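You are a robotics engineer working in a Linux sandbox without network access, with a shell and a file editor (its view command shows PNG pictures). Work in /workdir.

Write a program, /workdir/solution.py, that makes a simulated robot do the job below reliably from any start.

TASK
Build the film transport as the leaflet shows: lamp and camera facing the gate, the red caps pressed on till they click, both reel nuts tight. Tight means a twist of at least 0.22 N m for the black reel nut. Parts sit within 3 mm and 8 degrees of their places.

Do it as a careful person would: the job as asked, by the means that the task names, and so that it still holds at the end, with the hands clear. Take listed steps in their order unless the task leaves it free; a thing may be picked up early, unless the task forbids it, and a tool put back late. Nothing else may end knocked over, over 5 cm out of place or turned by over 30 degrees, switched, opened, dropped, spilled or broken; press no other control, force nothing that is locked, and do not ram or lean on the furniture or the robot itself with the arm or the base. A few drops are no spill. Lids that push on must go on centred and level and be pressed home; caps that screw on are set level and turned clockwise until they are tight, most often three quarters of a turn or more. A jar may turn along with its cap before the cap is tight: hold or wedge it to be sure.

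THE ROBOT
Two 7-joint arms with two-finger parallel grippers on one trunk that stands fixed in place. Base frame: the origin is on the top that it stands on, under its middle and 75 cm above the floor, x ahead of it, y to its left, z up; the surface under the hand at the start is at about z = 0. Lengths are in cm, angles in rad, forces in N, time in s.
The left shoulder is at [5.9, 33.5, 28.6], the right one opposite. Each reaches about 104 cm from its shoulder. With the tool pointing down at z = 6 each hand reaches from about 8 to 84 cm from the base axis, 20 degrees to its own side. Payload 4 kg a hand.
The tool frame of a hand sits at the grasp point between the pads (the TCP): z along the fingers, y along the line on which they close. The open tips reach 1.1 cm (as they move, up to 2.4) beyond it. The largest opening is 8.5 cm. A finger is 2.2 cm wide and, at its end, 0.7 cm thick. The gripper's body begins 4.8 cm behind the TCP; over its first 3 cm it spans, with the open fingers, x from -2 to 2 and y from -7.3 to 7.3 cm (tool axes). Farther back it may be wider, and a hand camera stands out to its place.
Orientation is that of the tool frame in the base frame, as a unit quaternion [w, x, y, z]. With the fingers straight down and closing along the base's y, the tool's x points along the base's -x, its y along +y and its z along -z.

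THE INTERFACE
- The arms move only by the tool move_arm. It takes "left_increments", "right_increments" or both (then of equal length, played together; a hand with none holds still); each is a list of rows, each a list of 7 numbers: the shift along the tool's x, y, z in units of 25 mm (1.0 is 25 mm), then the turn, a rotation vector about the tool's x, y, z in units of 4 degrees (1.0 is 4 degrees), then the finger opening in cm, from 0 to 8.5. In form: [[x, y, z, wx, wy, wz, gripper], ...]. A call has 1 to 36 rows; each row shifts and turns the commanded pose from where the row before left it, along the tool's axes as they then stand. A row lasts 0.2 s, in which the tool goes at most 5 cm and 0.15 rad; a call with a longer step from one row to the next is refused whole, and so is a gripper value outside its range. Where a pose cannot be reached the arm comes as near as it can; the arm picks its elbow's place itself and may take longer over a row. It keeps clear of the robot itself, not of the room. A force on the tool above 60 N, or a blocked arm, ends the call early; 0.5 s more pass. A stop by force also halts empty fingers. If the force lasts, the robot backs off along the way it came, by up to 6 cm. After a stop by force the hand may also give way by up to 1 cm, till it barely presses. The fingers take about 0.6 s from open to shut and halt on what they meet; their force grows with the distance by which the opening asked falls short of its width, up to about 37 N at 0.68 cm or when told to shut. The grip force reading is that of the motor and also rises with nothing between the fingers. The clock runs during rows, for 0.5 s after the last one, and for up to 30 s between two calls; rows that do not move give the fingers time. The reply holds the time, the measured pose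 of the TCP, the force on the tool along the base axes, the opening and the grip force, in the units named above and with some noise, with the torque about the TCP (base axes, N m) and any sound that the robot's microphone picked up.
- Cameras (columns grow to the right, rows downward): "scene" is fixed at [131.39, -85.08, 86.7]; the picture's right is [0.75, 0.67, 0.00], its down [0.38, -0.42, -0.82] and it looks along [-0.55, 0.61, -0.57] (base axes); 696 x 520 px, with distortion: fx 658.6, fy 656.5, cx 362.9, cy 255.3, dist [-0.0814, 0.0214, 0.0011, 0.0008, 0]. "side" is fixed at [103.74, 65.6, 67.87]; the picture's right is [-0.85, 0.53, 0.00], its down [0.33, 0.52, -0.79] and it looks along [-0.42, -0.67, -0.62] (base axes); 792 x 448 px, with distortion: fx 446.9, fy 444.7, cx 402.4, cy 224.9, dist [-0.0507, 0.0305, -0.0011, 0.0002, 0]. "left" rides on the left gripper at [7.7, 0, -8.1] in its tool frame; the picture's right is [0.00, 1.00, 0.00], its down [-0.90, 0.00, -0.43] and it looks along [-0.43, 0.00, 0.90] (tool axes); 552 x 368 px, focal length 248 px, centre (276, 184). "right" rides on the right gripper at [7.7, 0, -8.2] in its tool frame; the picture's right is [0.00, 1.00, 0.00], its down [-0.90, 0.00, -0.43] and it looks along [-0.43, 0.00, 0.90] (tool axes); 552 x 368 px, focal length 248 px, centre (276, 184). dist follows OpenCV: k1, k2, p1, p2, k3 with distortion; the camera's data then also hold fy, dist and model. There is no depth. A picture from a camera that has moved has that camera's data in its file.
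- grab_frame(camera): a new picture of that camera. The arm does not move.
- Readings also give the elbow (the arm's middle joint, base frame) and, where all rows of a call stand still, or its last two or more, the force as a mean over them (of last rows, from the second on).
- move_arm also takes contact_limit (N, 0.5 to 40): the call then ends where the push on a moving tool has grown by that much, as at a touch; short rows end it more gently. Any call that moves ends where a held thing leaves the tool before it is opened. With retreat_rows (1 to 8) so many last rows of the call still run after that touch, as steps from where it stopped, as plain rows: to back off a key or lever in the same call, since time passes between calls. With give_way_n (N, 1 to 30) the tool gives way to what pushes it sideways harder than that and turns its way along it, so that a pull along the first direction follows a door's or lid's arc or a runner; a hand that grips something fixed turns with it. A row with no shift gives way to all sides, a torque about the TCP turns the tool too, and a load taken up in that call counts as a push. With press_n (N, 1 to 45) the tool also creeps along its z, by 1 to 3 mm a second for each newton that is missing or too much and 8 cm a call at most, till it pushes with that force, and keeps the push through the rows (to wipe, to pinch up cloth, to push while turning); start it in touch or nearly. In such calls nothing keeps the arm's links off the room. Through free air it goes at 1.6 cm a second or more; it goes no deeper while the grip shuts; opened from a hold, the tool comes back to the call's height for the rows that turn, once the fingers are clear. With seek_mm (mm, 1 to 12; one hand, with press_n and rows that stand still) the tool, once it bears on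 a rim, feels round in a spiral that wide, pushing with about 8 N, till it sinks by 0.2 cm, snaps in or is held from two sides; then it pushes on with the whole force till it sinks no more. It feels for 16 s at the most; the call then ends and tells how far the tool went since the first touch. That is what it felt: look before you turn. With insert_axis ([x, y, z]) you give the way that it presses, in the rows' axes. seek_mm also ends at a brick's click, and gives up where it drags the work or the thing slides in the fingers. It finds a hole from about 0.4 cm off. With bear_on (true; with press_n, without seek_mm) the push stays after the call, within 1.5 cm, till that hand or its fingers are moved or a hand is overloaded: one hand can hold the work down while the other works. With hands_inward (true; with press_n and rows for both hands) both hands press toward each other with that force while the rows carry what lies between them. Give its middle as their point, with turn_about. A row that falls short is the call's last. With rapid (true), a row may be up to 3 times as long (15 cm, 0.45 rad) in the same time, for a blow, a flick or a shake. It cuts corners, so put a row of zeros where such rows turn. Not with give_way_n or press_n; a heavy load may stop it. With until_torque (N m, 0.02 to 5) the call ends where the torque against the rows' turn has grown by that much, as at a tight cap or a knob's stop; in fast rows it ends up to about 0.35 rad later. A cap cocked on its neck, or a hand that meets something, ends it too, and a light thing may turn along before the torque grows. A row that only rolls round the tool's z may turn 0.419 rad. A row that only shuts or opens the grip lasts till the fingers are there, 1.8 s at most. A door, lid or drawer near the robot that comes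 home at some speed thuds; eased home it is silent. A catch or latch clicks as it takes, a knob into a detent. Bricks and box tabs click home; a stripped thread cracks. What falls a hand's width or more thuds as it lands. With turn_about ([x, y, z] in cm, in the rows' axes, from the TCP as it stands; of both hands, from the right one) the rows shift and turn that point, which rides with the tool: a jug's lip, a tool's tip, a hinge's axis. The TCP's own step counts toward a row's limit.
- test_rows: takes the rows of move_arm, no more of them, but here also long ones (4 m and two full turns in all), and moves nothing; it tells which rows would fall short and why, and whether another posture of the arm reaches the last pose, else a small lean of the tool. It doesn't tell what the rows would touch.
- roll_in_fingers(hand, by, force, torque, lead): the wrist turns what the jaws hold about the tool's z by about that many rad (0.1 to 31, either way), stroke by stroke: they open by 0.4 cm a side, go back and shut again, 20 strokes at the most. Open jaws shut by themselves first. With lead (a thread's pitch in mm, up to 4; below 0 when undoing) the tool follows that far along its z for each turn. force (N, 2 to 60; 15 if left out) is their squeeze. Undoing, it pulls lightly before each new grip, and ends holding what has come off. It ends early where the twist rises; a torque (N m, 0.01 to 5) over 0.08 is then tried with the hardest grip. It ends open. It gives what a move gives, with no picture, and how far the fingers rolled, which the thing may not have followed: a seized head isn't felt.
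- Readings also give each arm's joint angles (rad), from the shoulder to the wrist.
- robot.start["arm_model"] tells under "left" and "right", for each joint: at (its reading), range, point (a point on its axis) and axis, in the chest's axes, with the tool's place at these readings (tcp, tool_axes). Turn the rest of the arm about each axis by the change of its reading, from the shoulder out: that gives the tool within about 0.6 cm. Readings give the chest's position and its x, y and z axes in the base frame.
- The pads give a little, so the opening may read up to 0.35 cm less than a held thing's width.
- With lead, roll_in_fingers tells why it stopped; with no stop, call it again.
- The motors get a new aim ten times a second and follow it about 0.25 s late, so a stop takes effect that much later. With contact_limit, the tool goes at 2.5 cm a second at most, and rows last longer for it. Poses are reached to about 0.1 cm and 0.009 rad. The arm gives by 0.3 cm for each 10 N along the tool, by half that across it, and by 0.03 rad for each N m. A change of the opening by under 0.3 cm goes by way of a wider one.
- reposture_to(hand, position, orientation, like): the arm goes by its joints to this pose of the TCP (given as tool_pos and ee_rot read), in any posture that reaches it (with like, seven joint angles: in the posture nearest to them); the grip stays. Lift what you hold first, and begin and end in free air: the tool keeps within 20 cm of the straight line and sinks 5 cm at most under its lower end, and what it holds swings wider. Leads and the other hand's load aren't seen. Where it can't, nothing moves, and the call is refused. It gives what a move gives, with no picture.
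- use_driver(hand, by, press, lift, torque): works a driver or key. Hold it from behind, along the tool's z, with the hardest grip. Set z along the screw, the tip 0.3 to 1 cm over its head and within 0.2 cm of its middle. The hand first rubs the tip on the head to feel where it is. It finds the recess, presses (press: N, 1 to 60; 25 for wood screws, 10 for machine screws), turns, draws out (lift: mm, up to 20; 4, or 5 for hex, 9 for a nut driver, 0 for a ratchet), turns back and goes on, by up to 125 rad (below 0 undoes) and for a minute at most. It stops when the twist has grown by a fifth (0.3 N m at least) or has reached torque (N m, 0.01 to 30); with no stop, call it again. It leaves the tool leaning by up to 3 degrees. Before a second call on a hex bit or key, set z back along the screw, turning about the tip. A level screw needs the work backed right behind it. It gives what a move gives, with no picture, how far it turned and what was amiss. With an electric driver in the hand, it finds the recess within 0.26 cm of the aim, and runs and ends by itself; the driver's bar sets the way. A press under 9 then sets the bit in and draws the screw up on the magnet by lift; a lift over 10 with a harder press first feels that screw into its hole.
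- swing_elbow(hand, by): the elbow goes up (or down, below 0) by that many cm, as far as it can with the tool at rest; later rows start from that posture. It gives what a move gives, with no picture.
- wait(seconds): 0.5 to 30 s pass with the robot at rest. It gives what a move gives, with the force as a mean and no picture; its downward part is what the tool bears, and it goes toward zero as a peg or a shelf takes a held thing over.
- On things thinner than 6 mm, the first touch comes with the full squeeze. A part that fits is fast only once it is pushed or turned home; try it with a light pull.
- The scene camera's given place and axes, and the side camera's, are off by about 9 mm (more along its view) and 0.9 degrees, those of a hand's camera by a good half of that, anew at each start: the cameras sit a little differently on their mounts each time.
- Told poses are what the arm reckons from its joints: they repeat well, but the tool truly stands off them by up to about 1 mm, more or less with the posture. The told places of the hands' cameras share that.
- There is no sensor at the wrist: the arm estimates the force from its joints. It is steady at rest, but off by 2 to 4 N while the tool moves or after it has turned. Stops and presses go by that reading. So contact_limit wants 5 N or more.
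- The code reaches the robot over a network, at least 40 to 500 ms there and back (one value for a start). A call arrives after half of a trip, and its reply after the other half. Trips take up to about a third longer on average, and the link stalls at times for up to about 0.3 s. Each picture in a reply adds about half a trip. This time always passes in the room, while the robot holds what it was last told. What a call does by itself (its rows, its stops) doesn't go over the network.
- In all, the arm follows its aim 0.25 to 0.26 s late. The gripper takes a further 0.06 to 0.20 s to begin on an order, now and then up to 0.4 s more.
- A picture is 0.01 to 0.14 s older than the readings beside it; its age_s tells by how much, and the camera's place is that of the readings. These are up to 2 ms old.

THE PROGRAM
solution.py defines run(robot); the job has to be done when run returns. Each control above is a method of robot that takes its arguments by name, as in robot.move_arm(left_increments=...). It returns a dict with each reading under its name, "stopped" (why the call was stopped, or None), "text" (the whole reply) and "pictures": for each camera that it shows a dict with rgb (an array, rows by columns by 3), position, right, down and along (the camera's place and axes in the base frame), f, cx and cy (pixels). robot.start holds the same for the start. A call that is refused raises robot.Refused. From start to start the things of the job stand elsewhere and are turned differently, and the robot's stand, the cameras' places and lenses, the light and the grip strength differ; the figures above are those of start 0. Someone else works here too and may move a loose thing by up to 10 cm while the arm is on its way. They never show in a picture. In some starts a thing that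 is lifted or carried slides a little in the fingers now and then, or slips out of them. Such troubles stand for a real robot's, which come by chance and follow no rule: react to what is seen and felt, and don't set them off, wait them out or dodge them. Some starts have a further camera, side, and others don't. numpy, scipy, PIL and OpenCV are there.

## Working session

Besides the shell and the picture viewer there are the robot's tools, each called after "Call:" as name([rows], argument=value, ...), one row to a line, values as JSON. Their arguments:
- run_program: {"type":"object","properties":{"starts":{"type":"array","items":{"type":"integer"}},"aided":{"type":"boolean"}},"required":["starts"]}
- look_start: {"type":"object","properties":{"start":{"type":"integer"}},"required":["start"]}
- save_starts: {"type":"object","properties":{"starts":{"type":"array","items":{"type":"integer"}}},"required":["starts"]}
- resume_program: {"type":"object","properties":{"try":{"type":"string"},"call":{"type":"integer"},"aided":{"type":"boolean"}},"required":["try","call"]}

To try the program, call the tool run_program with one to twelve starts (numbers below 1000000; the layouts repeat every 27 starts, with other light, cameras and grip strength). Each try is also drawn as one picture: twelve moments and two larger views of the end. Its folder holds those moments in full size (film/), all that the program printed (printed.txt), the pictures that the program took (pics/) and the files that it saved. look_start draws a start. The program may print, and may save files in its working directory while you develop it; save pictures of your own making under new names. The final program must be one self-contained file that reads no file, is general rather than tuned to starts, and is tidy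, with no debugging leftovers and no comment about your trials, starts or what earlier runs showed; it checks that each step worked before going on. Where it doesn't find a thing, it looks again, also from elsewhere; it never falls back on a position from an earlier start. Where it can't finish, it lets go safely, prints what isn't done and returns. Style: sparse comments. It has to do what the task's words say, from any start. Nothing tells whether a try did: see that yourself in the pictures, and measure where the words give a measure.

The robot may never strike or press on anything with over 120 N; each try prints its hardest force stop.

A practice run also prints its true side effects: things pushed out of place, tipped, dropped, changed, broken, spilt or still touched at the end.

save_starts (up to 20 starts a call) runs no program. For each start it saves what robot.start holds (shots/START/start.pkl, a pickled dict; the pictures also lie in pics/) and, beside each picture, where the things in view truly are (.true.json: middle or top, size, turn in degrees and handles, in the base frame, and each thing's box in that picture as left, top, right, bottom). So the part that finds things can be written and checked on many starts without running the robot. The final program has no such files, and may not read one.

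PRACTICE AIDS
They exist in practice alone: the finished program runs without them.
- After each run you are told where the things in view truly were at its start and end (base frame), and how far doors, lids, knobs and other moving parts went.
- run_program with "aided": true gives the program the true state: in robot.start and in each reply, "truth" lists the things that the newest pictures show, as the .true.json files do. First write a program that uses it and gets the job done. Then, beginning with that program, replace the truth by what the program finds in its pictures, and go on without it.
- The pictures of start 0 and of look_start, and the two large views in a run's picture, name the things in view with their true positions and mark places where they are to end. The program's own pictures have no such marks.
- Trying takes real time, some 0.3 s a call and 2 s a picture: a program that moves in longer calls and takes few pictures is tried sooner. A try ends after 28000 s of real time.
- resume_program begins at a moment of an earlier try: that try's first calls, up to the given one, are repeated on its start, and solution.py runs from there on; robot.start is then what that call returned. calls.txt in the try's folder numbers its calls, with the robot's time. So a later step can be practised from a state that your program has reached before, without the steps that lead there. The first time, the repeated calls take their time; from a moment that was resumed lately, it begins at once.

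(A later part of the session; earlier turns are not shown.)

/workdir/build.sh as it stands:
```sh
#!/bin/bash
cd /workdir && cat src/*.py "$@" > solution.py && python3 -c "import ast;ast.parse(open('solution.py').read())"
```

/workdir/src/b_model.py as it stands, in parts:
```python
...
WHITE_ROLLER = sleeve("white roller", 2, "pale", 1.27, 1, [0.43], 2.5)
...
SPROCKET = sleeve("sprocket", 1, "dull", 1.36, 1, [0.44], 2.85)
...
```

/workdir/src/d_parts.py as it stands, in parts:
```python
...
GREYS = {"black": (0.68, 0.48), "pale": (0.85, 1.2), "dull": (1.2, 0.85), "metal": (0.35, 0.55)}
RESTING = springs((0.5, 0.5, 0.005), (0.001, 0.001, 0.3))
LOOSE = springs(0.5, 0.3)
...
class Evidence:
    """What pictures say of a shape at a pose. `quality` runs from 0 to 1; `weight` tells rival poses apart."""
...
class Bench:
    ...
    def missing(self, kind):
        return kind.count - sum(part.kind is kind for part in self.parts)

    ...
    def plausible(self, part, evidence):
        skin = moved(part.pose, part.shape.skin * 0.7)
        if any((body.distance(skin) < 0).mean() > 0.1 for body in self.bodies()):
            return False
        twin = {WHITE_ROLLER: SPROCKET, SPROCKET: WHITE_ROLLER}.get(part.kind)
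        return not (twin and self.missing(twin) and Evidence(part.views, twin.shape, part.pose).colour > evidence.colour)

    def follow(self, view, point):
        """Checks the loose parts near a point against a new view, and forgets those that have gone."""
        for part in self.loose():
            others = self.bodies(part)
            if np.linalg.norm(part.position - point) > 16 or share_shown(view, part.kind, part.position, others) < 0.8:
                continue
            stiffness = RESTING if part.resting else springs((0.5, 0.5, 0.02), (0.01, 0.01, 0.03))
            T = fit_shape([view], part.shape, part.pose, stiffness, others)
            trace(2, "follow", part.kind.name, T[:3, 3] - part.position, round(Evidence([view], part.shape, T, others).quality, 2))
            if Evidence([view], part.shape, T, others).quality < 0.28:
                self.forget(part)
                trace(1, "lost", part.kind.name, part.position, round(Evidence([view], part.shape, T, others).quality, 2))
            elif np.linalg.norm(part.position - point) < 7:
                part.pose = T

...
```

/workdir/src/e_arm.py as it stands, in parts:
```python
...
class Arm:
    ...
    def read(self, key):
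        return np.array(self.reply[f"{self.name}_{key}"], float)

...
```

```bash
cd /workdir && cat src/g_job.py dev.py t4.py t8.py mont.py
```

```text
# ---------------------------------------------------------------- the job

DECK_VIEWS = (((54, 12, 15), 10), ((56, 2, 17), 70), ((58, 2, 20), 0), ((56, 2, 17), -80))
TABLE_VIEWS = ((63, 6, 20), (61, 22, 20), (61, 38, 20), (50, 23, 20), (50, 38, 20), (37, 33, 23), (37, 41, 23))
NUT_TORQUE = 0.34
ATTEMPTS = 10


class Job:
    def __init__(self, robot):
        self.arms = [Arm(robot, "left", 1), Arm(robot, "right", -1)]
        self.bench = Bench(pose((57, 0, 0)))
        self.load = self.held = None
        self.done = []

    # ---- getting about

    def raised(self, T):
        points = [fingers(4.0).skin, HAND_BODY.skin] + ([moved(self.held, self.load.shape.skin)] if self.load else [])
        return shifted(T, max(TRAVEL_HEIGHT - moved(T, np.concatenate(points))[:, 2].min(), 0) * Z)

    def use(self, arm):
        if arm is not self.arm:
            self.travel(self.arm.home)
        self.arm = arm

    def travel(self, goal):
        """Takes the working hand straight up, then over the parts and round the leaflet to above the goal."""
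        arm, start, end = self.arm, self.raised(self.arm.aim), self.raised(goal)
        if start[2, 3] > arm.aim[2, 3] + 0.3 and arm.go(start, step=2):
            raise Setback(f"the {arm.name} arm stopped: {arm.reply['stopped']}")
        if not self.load:
            arm.opening = OPEN
        ahead = [shifted(T, max(self.bench.deck[0, 3] - 1 - T[0, 3], 0) * X) for T in (start, end)]
        for corners in ([start, end], [start, *ahead, end]):
            route = [start] + [self.raised(T) for a, b in zip(corners, corners[1:]) for T in arm.line(a, b, 4, 0.12)]
            gaps = [leaflet_gap(self.bench, arm, T) for T in route]
            if min(gaps) >= min(3, gaps[0], gaps[-1]):
                break
        arm.fly(*route[1:])

    def lower(self, T, beyond=0.0, free=0.0):
        """Goes down to a pose, gently once it is lower than `free` above it. Returns how far short it ends."""
        arm = self.arm
        if free:
            arm.go(shifted(T, free * Z), step=1.5)
        elif arm.aim[2, 3] > T[2, 3] + 1:
            arm.go(shifted(T, (arm.aim[2, 3] - T[2, 3] - 0.6) * Z))
        if not arm.reply["stopped"]:
            arm.go(shifted(T, -beyond * Z), step=0.3 if beyond else 0.5, contact_limit=7)
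        return arm.tool[2, 3] - T[2, 3]

    # ---- looking

    def view_from(self, T):
        while leaflet_gap(self.bench, self.arm, T) < 2 and T[2, 3] < 32:
            T = shifted(T, X / 2 + Z)
        self.travel(T)
        return self.arm.look()

    def survey_side(self, offset=(0, 0, 0)):
        return [self.view_from(hand_pose(np.add(at, offset) * (1, self.arm.side, 1), 0, -Y * rad(22))) for at in TABLE_VIEWS]

    def calibrate(self):
        arm = self.arm
        for offset in ((0, 0, 0), (-3, 0, 4), (1, -4, 2)):
            spots = [(np.add(at, offset) * (1, arm.side, 1), rad(yaw) * arm.side) for at, yaw in DECK_VIEWS]
            views = [self.view_from(arm.over(at, yaw - arm.bearing(pose(at)))) for at, yaw in spots]
            deck = arm.camera.calibrate(views)
            if deck is not None:
                trace(1, "calibrated", arm.name, deck[:2, 3], arm.camera.correction[:3, 3], camera=arm, deck=deck)
                self.bench.deck = deck
                return views
        raise Setback("the deck is not to be seen")

    def get_bearings(self):
        views = []
        for arm in self.arms:
            arm.unwind()
        for arm in self.arms:
            self.use(arm)
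            views += self.calibrate() + self.survey_side()
        self.bench.search(views)

    def views_round(self, point, height):
        point = np.clip(point, (38, -50, height), (74, 46, height))
        self.use(min(self.arms, key=lambda arm: arm.strain(arm.over(point)) - 0.5 * (arm is self.arm) - arm.side * point[1] / 30))
        bearing, rolls = self.arm.bearing(pose(point)), np.array([1.6, 0, -1.6])
        if wrap(lean_and_yaw(self.arm.aim[:3, :3])[1] - bearing) < 0:
            rolls = -rolls
        return [self.view_from(self.arm.over(point + rot(Z * (bearing + roll)) @ X * abs(roll), roll)) for roll in rolls]

    def look_again(self):
        """Looks for the parts that are in doubt: close to where they were, then from higher up."""
        bench = self.bench
        while bench.gone:
            part = bench.gone.pop()
            for height in (13, 22):
                if bench.missing(part.kind):
                    views, known = self.views_round(part.position, height), list(bench.parts)
                    bench.search(views, part, *bench.gone)
                    for found in set(bench.parts) - set(known):
                        found.studied = np.linalg.norm(found.position - part.position) < 6

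    def choose(self, place):
        """A loose part for a place, seen well enough to be gripped."""
        self.look_again()
        for offset in ((-3, 5, 2), (4, -4, -3), (-2, 11, 6)):
            for arm in sorted(self.arms, key=lambda arm: arm is not self.arm):
                if not self.bench.loose(place.kind):
                    self.use(arm)
                    self.bench.search(self.survey_side(offset) + [self.view_from(arm.over(self.bench.deck[:3, 3] + 20 * Z))])
        for _ in range(4):
            parts = sorted(self.bench.loose(place.kind), key=lambda part: -part.position[1] * place.pose[1, 3])
            if not parts:
                break
            if parts[0].studied or (parts[0].resting and parts[0].tilt < 0.1 and len(parts[0].views) > 1):
                return parts[0]
            self.bench.forget(parts[0])
            self.look_again()
        raise Setback(f"no {place.kind.name} is to be seen")

    def look_at_deck(self, *extra):
        view = self.arm.look()
        if self.load:
            self.follow_load(view)
            extra = [Body(self.load.shape, view.tool @ self.held)]
        self.bench.follow_deck(view, *extra)
        return view

    def follow_load(self, view):
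        """Measures how the load sits in the fingers, where it may have slid and tipped."""
        shape, guess, axes = self.load.shape, view.tool @ self.held, view.tool[:3, :3]
        fits = [fit_shape([view], shape, guess, springs((0.15, 0.06, 0.04), (0.004, 0.01, 0.02), axes), (), (0.25, 0.15, 0.1))]
        pivot = view.tool @ pose(1.6 * Z)
        tipped = pivot @ pose(rotation=rot(np.outer(rad(np.arange(-30, 31, 6)), Y))) @ inverse(pivot) @ guess
        slides = np.array([axes[:, 0] * x - Z * z for x in covering(0.9, 0.15) for z in np.arange(0, 1.3, 0.2)])
        for T in best_shifts([view], shape, tipped, slides)[:3]:
            fits.append(fit_shape([view], shape, guess, springs((0.5, 0.06, 0.4), (0.004, 0.15, 0.02), axes), (),
                                  (0.2, 0.15, 0.1), T))
        qualities = [Evidence([view], shape, T).quality - 0.08 * (i > 0) for i, T in enumerate(fits)]
        trace(1, "in hand", np.round(qualities, 2), [difference(inverse(view.tool) @ T, self.held) * (1, 1, 1, 57, 57, 57) for T in (fits[0], fits[1 + np.argmax(qualities[1:])])], view=view, shape=shape, T=fits[np.argmax(qualities)], guess=guess)
        if max(qualities) > 0.2:
            self.held = inverse(view.tool) @ fits[np.argmax(qualities)]

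    # ---- handling

    def pick(self, part, transfer):
        """Takes a part. Returns False if a last look shows that the plan no longer holds."""
        self.use(transfer.arm)
        arm, bench, planned = self.arm, self.bench, part.position
        self.travel(part.pose @ transfer.likeness @ transfer.grasp)
        bench.follow(arm.look(), planned)
        T = part.pose @ transfer.likeness @ transfer.grasp
        trace(1, "pick", arm.name, part.kind.name, part.position, "cost", round(transfer.cost, 1), "lean", np.degrees([angle(U[:3, 2], -Z) for U in (T, transfer.goal @ transfer.grasp)]), check=part)
        if bench.gone or np.linalg.norm(part.position - planned) > 0.3:
            return False
        arm.opening = transfer.openings[0]
        if self.lower(T) > 0.3:
            bench.forget(part)
            raise Setback(f"the fingers met something over the {part.kind.name}")
        arm.grip(0)
        trace(1, "gripped", arm.width, transfer.width)
        if abs(arm.width - transfer.width) > 0.2:
            bench.forget(part)
            arm.grip(transfer.openings[0])
            raise Setback(f"the fingers did not get the {part.kind.name}")
        bench.parts.remove(part)
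        self.load, self.held = part, inverse(transfer.grasp)
        self.held[[0, 2], 3] = moved(inverse(arm.tool), part.position)[[0, 2]]
        self.load_width = arm.width
        return True

    def still_holds(self):
        return abs(self.arm.width - self.load_width) < 0.45

    def carry(self, goal):
        self.travel(goal @ inverse(self.held))
        if not self.still_holds():
            raise Setback(f"the {self.load.kind.name} slipped out")

    def release(self, opening):
        """Lets go of the load; until it is seen again, it counts as in doubt."""
        part, self.load = self.load, None
        part.pose = self.arm.tool @ self.held
        self.bench.gone.append(part)
        self.arm.grip(opening)

    def set_down(self, goal, opening):
        self.carry(goal)
        self.follow_load(self.arm.look())
        self.lower(goal @ inverse(self.held), 0.6)
        self.release(opening)

    def rearrange(self, part, variety):
        """Moves a part that cannot be fitted as it lies to a better position, or else a neighbour out of its way."""
        upright, *others = rest_turns(part.kind)
        lying = [rest for rest in others if abs(rest[2, 2]) < 0.3]
        near = [other for other in self.bench.loose() if other is not part and other.kind.holds
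                and other.distance(moved(part.pose, part.shape.skin)).min() < 3]
        options = [(part, [] if part.kind is PLATE else [upright]), (part, lying)]
        for mover, rests in options + [(other, rest_turns(other.kind)[other.kind is PLATE:2]) for other in near]:
            transfer = plan_set_down(self.arms, self.bench, mover, rests, variety)
            if transfer:
                trace(1, "rearrange", mover.kind.name, transfer.goal[:3, 3], transfer.goal[:3, 2])
                if self.pick(mover, transfer):
                    self.set_down(transfer.goal, transfer.openings[1])
                return
        self.bench.forget(part)
        raise Setback(f"the {part.kind.name} cannot be gripped where it lies")

    def seat(self, place, T):
        """Lowers the load into its place, feeling for the opening if it snags. Tells whether it went home."""
        arm = self.arm
        arm.heard = ""
        short = self.lower(T, 0.5, place.entry + 0.9)
        trace(1, "lowered", round(short, 2), arm.tool[:2, 3] - T[:2, 3])
        if place.kind is CAP:
            for force in (18, 28):
                if not arm.heard and self.still_holds():
                    arm.feel_down(force)
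                    trace(1, "pressed", arm.tool[:3, 3] - T[:3, 3], arm.heard)
            return "snap" in arm.heard or "click" in arm.heard
        for _ in range(2):
            if short > min(place.snag / 2, 0.7) and self.still_holds():
                arm.feel_down(10)
                short, before = arm.tool[2, 3] - T[2, 3], short
                trace(1, "felt", arm.tool[:3, 3] - T[:3, 3])
                if short > before - 0.2:
                    break
        return short <= min(place.snag / 2, 0.7)

    def insert(self, place, transfer):
        arm, bench, part = self.arm, self.bench, self.load
        goal = inverse(bench.deck) @ transfer.goal
        for _ in range(3):
            self.carry(bench.deck @ goal)
            self.look_at_deck()
            if self.seat(place, bench.deck @ goal @ inverse(self.held)) or not self.still_holds():
                break
        else:
            raise Setback(f"the {place} does not go home")
        self.release(transfer.openings[1])
        self.travel(arm.aim)
        if not self.shows_fitted(place, goal):
            raise Setback(f"the {place} is not where it belongs")
        bench.gone.remove(part)
        bench.parts.append(part)
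        part.pose, part.place = bench.deck @ goal, place

    def shows_fitted(self, place, goal):
        """Whether a part is seen at its place, from here or else from around it."""
        bench, shape = self.bench, place.kind.shape
        for roll in (None, 0.9, -0.9):
            if roll:
                self.travel(self.arm.over(np.r_[(bench.deck @ goal)[:2, 3], 15], roll))
            view = self.look_at_deck(Body(shape, bench.deck @ goal))
            bodies = [body for body in bench.bodies() if getattr(body, "place", None) is not place]
            seated, perched = (Evidence([view], shape, shifted(bench.deck @ goal, z * Z), bodies) for z in (0, place.snag))
            trace(1, "fitted?", round(seated.quality, 2), round(perched.quality, 2), view=view, shape=shape, T=bench.deck @ goal)
            if seated.quality > max(0.3, perched.quality):
                return True
        return False

    def fit(self, place, variety):
        """One go at a place. It may only get the part readier for the next."""
        part = self.choose(place)
        transfer = best_transfer(self.arms, part, likenesses(part.kind, self.bench.deck @ place.pose), Clutter(self.bench, part),
                                 most_lean=1.0 if part.kind is PLATE else 0.6, variety=variety)
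        if not transfer:
            self.rearrange(part, variety)
        elif self.pick(part, transfer):
            self.insert(place, transfer)

    def tighten(self, nut):
        """Runs a nut down its thread and turns it till the twist tells that it is tight."""
        self.use(self.arms[int(nut.place.pose[1, 3] < 0)])
        arm, place = self.arm, nut.place
        width = 2 * NUT.holds[0][0].half[1]

        def gripping(roll):
            return hand_pose(nut.position + (tip_reach(width) - 0.35) * Z, arm.bearing(nut.pose) + roll)

        def slack():
            return nut.position[2] - place.pose[2, 3] + THREAD_LENGTH

        self.travel(gripping(0))
        self.look_at_deck()
        arm.opening = width + 1.6
        if self.lower(gripping(0)) > 0.3:
            raise Setback(f"the fingers met something over the {place}")
        stroke = 5.2
        while slack() > 0.15 and FAST:
            arm.go(gripping(wrap(lean_and_yaw(arm.aim[:3, :3])[1] - arm.bearing(nut.pose))))
            arm.play(arm.line(arm.aim, gripping(stroke / 2), arc=0.4))
            arm.grip(0)
            arm.play(arm.line(arm.aim, gripping(-stroke / 2), arc=0.4))
            trace(1, "stroke", arm.width, arm.read("force"), arm.read("wrist_torque"), difference(arm.tool, arm.aim), arm.reply["stopped"])
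            arm.grip(width + 1.6)
            nut.pose = shifted(nut.pose, -stroke / (2 * np.pi) * THREAD_PITCH * Z)
        for _ in range(3):
            arm.call("roll_in_fingers", hand=arm.name, by=25, force=30, torque=NUT_TORQUE, lead=10 * THREAD_PITCH)
            trace(1, "rolled", arm.reply["text"][arm.reply["text"].find("fingers rolled"):].replace("\n", "; "), arm.reply["stopped"], arm.tool[2, 3] - gripping(0)[2, 3])
            if "stopped" in arm.reply["text"]:
                break
        tight = "rose to the torque" in arm.reply["text"]
        arm.aim = arm.tool
        self.travel(gripping(0))
        nut.pose = shifted(nut.pose, -slack() * Z)
        if not (self.shows_fitted(place, inverse(self.bench.deck) @ nut.pose) and tight):
            raise Setback(f"the {place} is not tight")

    # ---- the whole

    def recover(self):
        """Leaves the working hand empty and clear after a setback."""
        arm = self.arm
        if self.load and self.still_holds():
            spots = free_spots(self.bench, self.load, self.bench.deck[:3, 3] + 24 * arm.side * Y)
            self.set_down(standing(self.load.kind, spots[0][0][:2], (arm.aim @ self.held)[:3, :3], MAT_TOP), arm.width + 2)
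        elif self.load:
            self.release(arm.width + 1)
        try:
            self.travel(arm.aim)
        except Setback:
            arm.unwind()

    def complete(self, place):
        setbacks = 0
        for _ in range(ATTEMPTS):
            trace(1, "=====", str(place))
            try:
                if not any(part.place is place for part in self.bench.parts):
                    self.fit(place, 0.7 * setbacks)
                for part in self.bench.parts:
                    if part.place is place:
                        if part.kind is NUT:
                            self.tighten(part)
                        return self.done.append(place)
            except Setback as setback:
                trace(0, "SETBACK", setback)
                setbacks += 1
                self.recover()
        raise Setback(f"the {place} could not be fitted")

    def run(self):
        self.get_bearings()
        for place in PLACES:
            self.complete(place)
        self.travel(self.arm.home)


def run(robot):
    job = Job(robot)
    try:
        job.run()
    except Setback as setback:
        print(f"Stopped, as {setback}. Not done:", ", ".join(str(place) for place in PLACES if place not in job.done))
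import glob,pickle,time,sys,os
for f in sorted(glob.glob('/workdir/src/*.py')): exec(compile(open(f).read(),f,'exec'))
from mont import mont
DEBUG=0
def trace(level,*a,part=None,evidence=None,**k):
    if part: part.evidence=evidence
    if level<=DEBUG: print(*a)
np.set_printoptions(precision=3,suppress=True,linewidth=200)
def toolpose(r,h):
    q=r[h+'_ee_rot']; return pose(r[h+'_tool_pos'],Rotation.from_quat([*q[1:],q[0]]).as_matrix())
def load(run):
    D=pickle.load(open(f'/workdir/runs/{run}/data.pkl','rb')); out={}
    for h in('right','left'):
        cam=Camera(inverse(toolpose(D['start'],h))@told_pose(D['start']['pictures'][h]))
        V=[]
        for hh,t,p,r in D['pics']:
            if hh==h: v=View(p,cam,r[h+'_grip_width']); v.tag=t; v.truth=r.get('truth'); V.append(v)
        deck=cam.calibrate([v for v in V if v.tag=='cal'])
        for v in V: v.place()
        out[h]=(cam,deck,V)
    return D,out
def dots(im,uv,c=(255,0,255),r=14):
    for q in uv:
        if np.abs(q).max()<1e4: cv2.circle(im,(int(q[0]*16),int(q[1]*16)),r,c,-1,cv2.LINE_AA,4)
KN={'film gate':GATE,'pressure plate':PLATE,'scanner camera':CAMERA,'lamp house':LAMP,'brass spacer':SPACER,'white guide roller':WHITE_ROLLER,'green cleaning roller':GREEN_ROLLER,'film sprocket':SPROCKET,'reel platter':PLATTER,'blue film core':BLUE_CORE,'yellow film core':YELLOW_CORE,'black reel nut':NUT}
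OFF={CAMERA:1.75,LAMP:.3}
def tpose(t):
    k=KN[t['name']]; R=rot(Z*rad(t['yaw']+180*(k is CAMERA))); return pose(np.array(t['centre'])-R@Y*OFF.get(k,0),R)
RUNS=['006_start%d'%s for s in(0,1,7,15,25,26)]
def crop(v,c,px=40,n=240):
    uv=v.project(c); s=px/v.scale(c); M=np.array([[s,0,n/2-s*uv[0]],[0,s,n/2-s*uv[1]]])
    return cv2.warpAffine(v.rgb[...,::-1],M,(n,n),flags=cv2.INTER_CUBIC),lambda p:v.project(p)*s+M[:,2]
def overlay(v,k,T,n=240):
    im,f=crop(v,T[:3,3],n/2.6/k.shape.size,n); p,vis=k.shape.outline(moved(inverse(T),v.eye)); dots(im,f(moved(T,p[vis]))); return im
def compare(parts,truth,verbose=True):
    out=[]
    for t in truth:
        k=KN[t['name']]; c=np.array(t['centre'])
        cand=[(np.linalg.norm(moved(p.pose,Y*OFF.get(k,0))-c),i,p) for i,p in enumerate(parts) if p.kind is k]
        if not cand: out.append(f"MISSING {k.name} {c}"); continue
        d,_,p=min(cand); tilt=np.degrees(angle(p.pose[:3,2],Z))
        if k.round and k.half_turn is not None: tilt=min(tilt,180-tilt)
        dy=0
        if not k.round and t['tilt']<3: dy=np.degrees(min(np.linalg.norm(difference(p.pose@S,tpose(t))[3:]) for S in k.likenesses))
        q=p.evidence.quality if hasattr(p,'evidence') else 1
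        if d>.25 or abs(tilt-t['tilt'])>4 or dy>3 or q<.48 or verbose: out.append(f"{k.name} {c} d={d:.2f} tilt {tilt:.0f}/{t['tilt']} dyaw {dy:.0f} q={q:.2f} rest={p.resting} nv={len(p.views)}")
    return out
def pviews(run,pat='.'):
    import re; V=[]
    for p in pickle.load(open(f'/workdir/runs/{run}/pics.pkl','rb')):
        if not re.search(pat,p['tag']): continue
        cam=Camera(p['mount']); cam.correction=p['corr']; cam.gains=p['gains']; T=p['told']
        v=View(dict(rgb=p['rgb'],f=p['focal'],cx=p['middle'][0]+.5,cy=p['middle'][1]+.5,right=T[:3,0],down=T[:3,1],along=T[:3,2],position=T[:3,3]),cam,p['opening']); v.tag=p['tag']; v.deck=p['deck']; v.held=p.get('held'); V.append(v)
    return V
from dev import *
import dev
dev.DEBUG=int(sys.argv[1])
ims=[];lab=[]
for run in [f'006_start{s}' for s in sys.argv[2:]] or RUNS:
    D,out=load(run); V=[v for h in out for v in out[h][2] if v.tag in('cal','survey')]
    b=Bench(out['left'][1]); t=time.time(); b.search(V); print(run,len(b.parts),f'{time.time()-t:.1f}s',[(p.position.round(1).tolist(),round(p.evidence.quality,2),round(p.pose[2,2],2)) for p in b.parts if p.kind is RACK])
    for l in compare(b.parts,D['truth'],False): print('  ',l)
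    for p in b.parts:
        if p.evidence.quality<.5 or p.kind in(RACK,SPROCKET,WHITE_ROLLER): ims.append(overlay(p.views[0],p.kind,p.pose,180)); lab.append(f'{run[9:]} {p.evidence.quality:.2f}')
mont(ims,8,'v/a.png',1,lab)
from dev import *
class FakeArm(Arm):
    def __init__(s,name,side): s.name=name; s.side=side; s.shoulder=np.array([5.9,33.5*side,28.6])
    def reaches(s,T): return True
arms=[FakeArm('left',1),FakeArm('right',-1)]
def desc(a,T):
    l,y=lean_and_yaw(T[:3,:3]); return f"lean {np.degrees(np.linalg.norm(l)):.0f} roll {np.degrees(wrap(y-a.bearing(T))):.0f} span {np.linalg.norm(a.joints(T)[1]-a.shoulder):.0f}"
if __name__=='__main__':
  for s in sys.argv[1:]:
    f=f'bench{s}.pkl'
    if not os.path.exists(f):
        D,out=load(f'006_start{s}'); V=[v for h in out for v in out[h][2] if v.tag in('cal','survey')]; b=Bench(out['left'][1]); b.search(V); pickle.dump((b.deck,[(p.kind.name,p.pose) for p in b.parts]),open(f,'wb'))
    deck,P=pickle.load(open(f,'rb')); b=Bench(deck); K={k.name:k for k in KINDS}; b.parts=[Part(K[n].shape,T,K[n],[],True) for n,T in P]; print('==',s); T0=time.time()
    for pl in PLACES:
        Q=deck@pl.pose; p=min(b.loose(pl.kind),key=lambda p:-p.position[1]*np.sign(pl.pose[1,3])); t=time.time()
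        tr=best_transfer(arms,p,likenesses(p.kind,Q),Clutter(b,p),most_lean=1 if p.kind is PLATE else .6); tag=''
        if not tr: tr=plan_set_down(arms,b,p,rest_turns(p.kind)[1:2] if p.kind is PLATE else rest_turns(p.kind)[:1]); tag='STAGE'
        if not tr or tr.cost>3.2 or time.time()-t>3 or s=='0': print(f'{str(pl):28s}',tag,p.position.round(),f'{np.degrees(p.tilt):.0f} {time.time()-t:.1f}s',tr and f"{tr.arm.name[0]} cost {tr.cost:.1f} {desc(tr.arm,p.pose@tr.likeness@tr.grasp)} | {desc(tr.arm,tr.goal@tr.grasp)} w {tr.width} {np.array(tr.openings)-tr.width} held {inverse(tr.grasp)[[0,2],3].round(2)}")
        p.pose=Q; p.place=pl
    print('total',time.time()-T0)
import sys,cv2,numpy as np
def mont(ims,cols,out,scale=1.0,labels=None):
    ims=[cv2.imread(i) if isinstance(i,str) else i for i in ims]
    ims=[cv2.resize(i,None,fx=scale,fy=scale,interpolation=cv2.INTER_CUBIC if scale>1 else cv2.INTER_AREA) for i in ims]
    h=max(i.shape[0] for i in ims);w=max(i.shape[1] for i in ims)
    rows=(len(ims)+cols-1)//cols
    M=np.zeros((rows*h,cols*w,3),np.uint8)
    for k,i in enumerate(ims):
        i=i.copy()
        if labels: cv2.putText(i,str(labels[k]),(3,14),0,0.5,(0,0,0),3);cv2.putText(i,str(labels[k]),(3,14),0,0.5,(0,255,255),1)
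        M[k//cols*h:k//cols*h+i.shape[0],k%cols*w:k%cols*w+i.shape[1]]=i
    cv2.imwrite(out,M)
if __name__=='__main__':
    mont(sys.argv[4:],int(sys.argv[2]),sys.argv[1],float(sys.argv[3]),[s.split('/')[-1][:-4] for s in sys.argv[4:]])
```

View /workdir/start0/pics/000_scene.png

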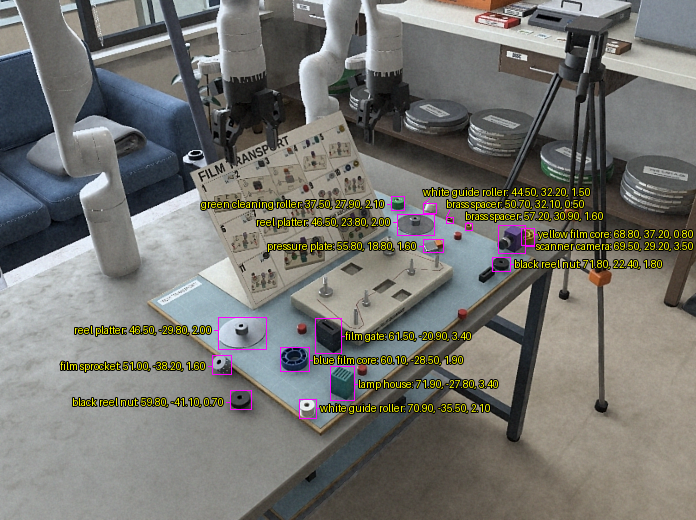

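```bash
cd /workdir && python3 - <<'E'
import re
s=open('src/d_parts.py').read()
old=s[s.index("        twin = {WHITE_ROLLER"):s.index("    def follow(self")]
new='''        if part.kind in TWINS and self.missing(TWINS[part.kind]):
            return (Evidence(part.views, WHITE_ROLLER.shape, part.pose).colour > 0.33) == (part.kind is WHITE_ROLLER)
        return True

'''
s=s.replace(old,new)
s=s.replace("RESTING = springs","TWINS = {WHITE_ROLLER: SPROCKET, SPROCKET: WHITE_ROLLER}\nRESTING = springs",1)
open('src/d_parts.py','w').write(s)
s=open('src/g_job.py').read()
s=s.replace("self.load = self.held = None\n","self.load = self.held = self.load_width = None\n")
open('src/g_job.py','w').write(s)
E
python3 t4.py 0 25 && ./build.sh xtrace.py
```

```text
006_start25 21 33.3s [([71.8, 11.9, 2.0], np.float64(0.72), np.float64(1.0))]
```

Call:
run_program(starts=[2], aided=true)

```text
start 2: the program ran to its end; ended at 1026 s after 882 calls; force stops 0; side effects: none; picture: runs/010_start2/film.png
truly, at the start (base frame, cm): reel platter middle [46.5, -24.8, 2.0], turned 90.0 degrees; yellow film core middle [58.1, 31.3, 1.9], turned 67.0 degrees; brass spacer middle [46.2, 23.0, 1.6], turned -132.0 degrees; white guide roller middle [66.0, -33.4, 1.0], turned -82.0 degrees; reel platter middle [41.5, 33.6, 2.0], turned -136.0 degrees; blue film core middle [36.9, -26.7, 1.9], turned 32.0 degrees; brass spacer middle [76.5, -2.3, 0.5], turned -147.0 degrees; white guide roller middle [62.1, 40.9, 1.0], turned -176.0 degrees; green cleaning roller middle [56.8, 22.2, 2.1], turned -143.0 degrees; film sprocket middle [70.7, -5.6, 2.1], turned 80.0 degrees; film gate middle [74.7, -22.4, 3.4], turned -166.0 degrees; pressure plate middle [63.2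, 24.6, 1.6], turned 167.0 degrees; lamp house middle [55.2, -34.3, 2.3], turned 10.0 degrees; scanner camera middle [72.6, 35.3, 3.5], turned -107.0 degrees; black reel nut middle [71.5, -37.7, 0.7], turned -68.0 degrees; black reel nut middle [55.7, 40.8, 0.7], turned 83.0 degrees
truly, at the end (base frame, cm): reel platter middle [52.7, -7.8, 5.9], turned 120.0 degrees; yellow film core middle [52.8, -7.7, 6.1], turned 21.0 degrees; brass spacer middle [63.6, 14.6, 4.6], turned -163.0 degrees; white guide roller middle [63.6, -10.6, 6.1], turned 7.0 degrees; reel platter middle [52.7, 11.8, 5.9], turned -166.0 degrees; blue film core middle [52.6, 11.9, 6.1], turned 152.0 degrees; brass spacer middle [63.6, -10.6, 4.6], turned -156.0 degrees; white guide roller middle [63.6, 14.7, 6.1], turned 155.0 degrees; green cleaning roller middle [61.2, -5.0, 6.1], turned -158.0 degrees; film sprocket middle [61.2, 9.0, 6.1], turned 124.0 degrees; film gate middle [59.8, 2.1, 5.4], turned -90.0 degrees; pressure plate middle [59.7, 2.1, 7.2], turned 90.0 degrees; lamp house middle [64.1, 2.0, 5.4], turned 90.0 degrees; scanner camera middle [52.3, 2.0, 5.5], turned 90.0 degrees; black reel nut middle [52.7, -7.8, 7.6], turned -59.0 degrees; black reel nut middle [52.7, 11.8, 7.6], turned 15.0 degrees
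```

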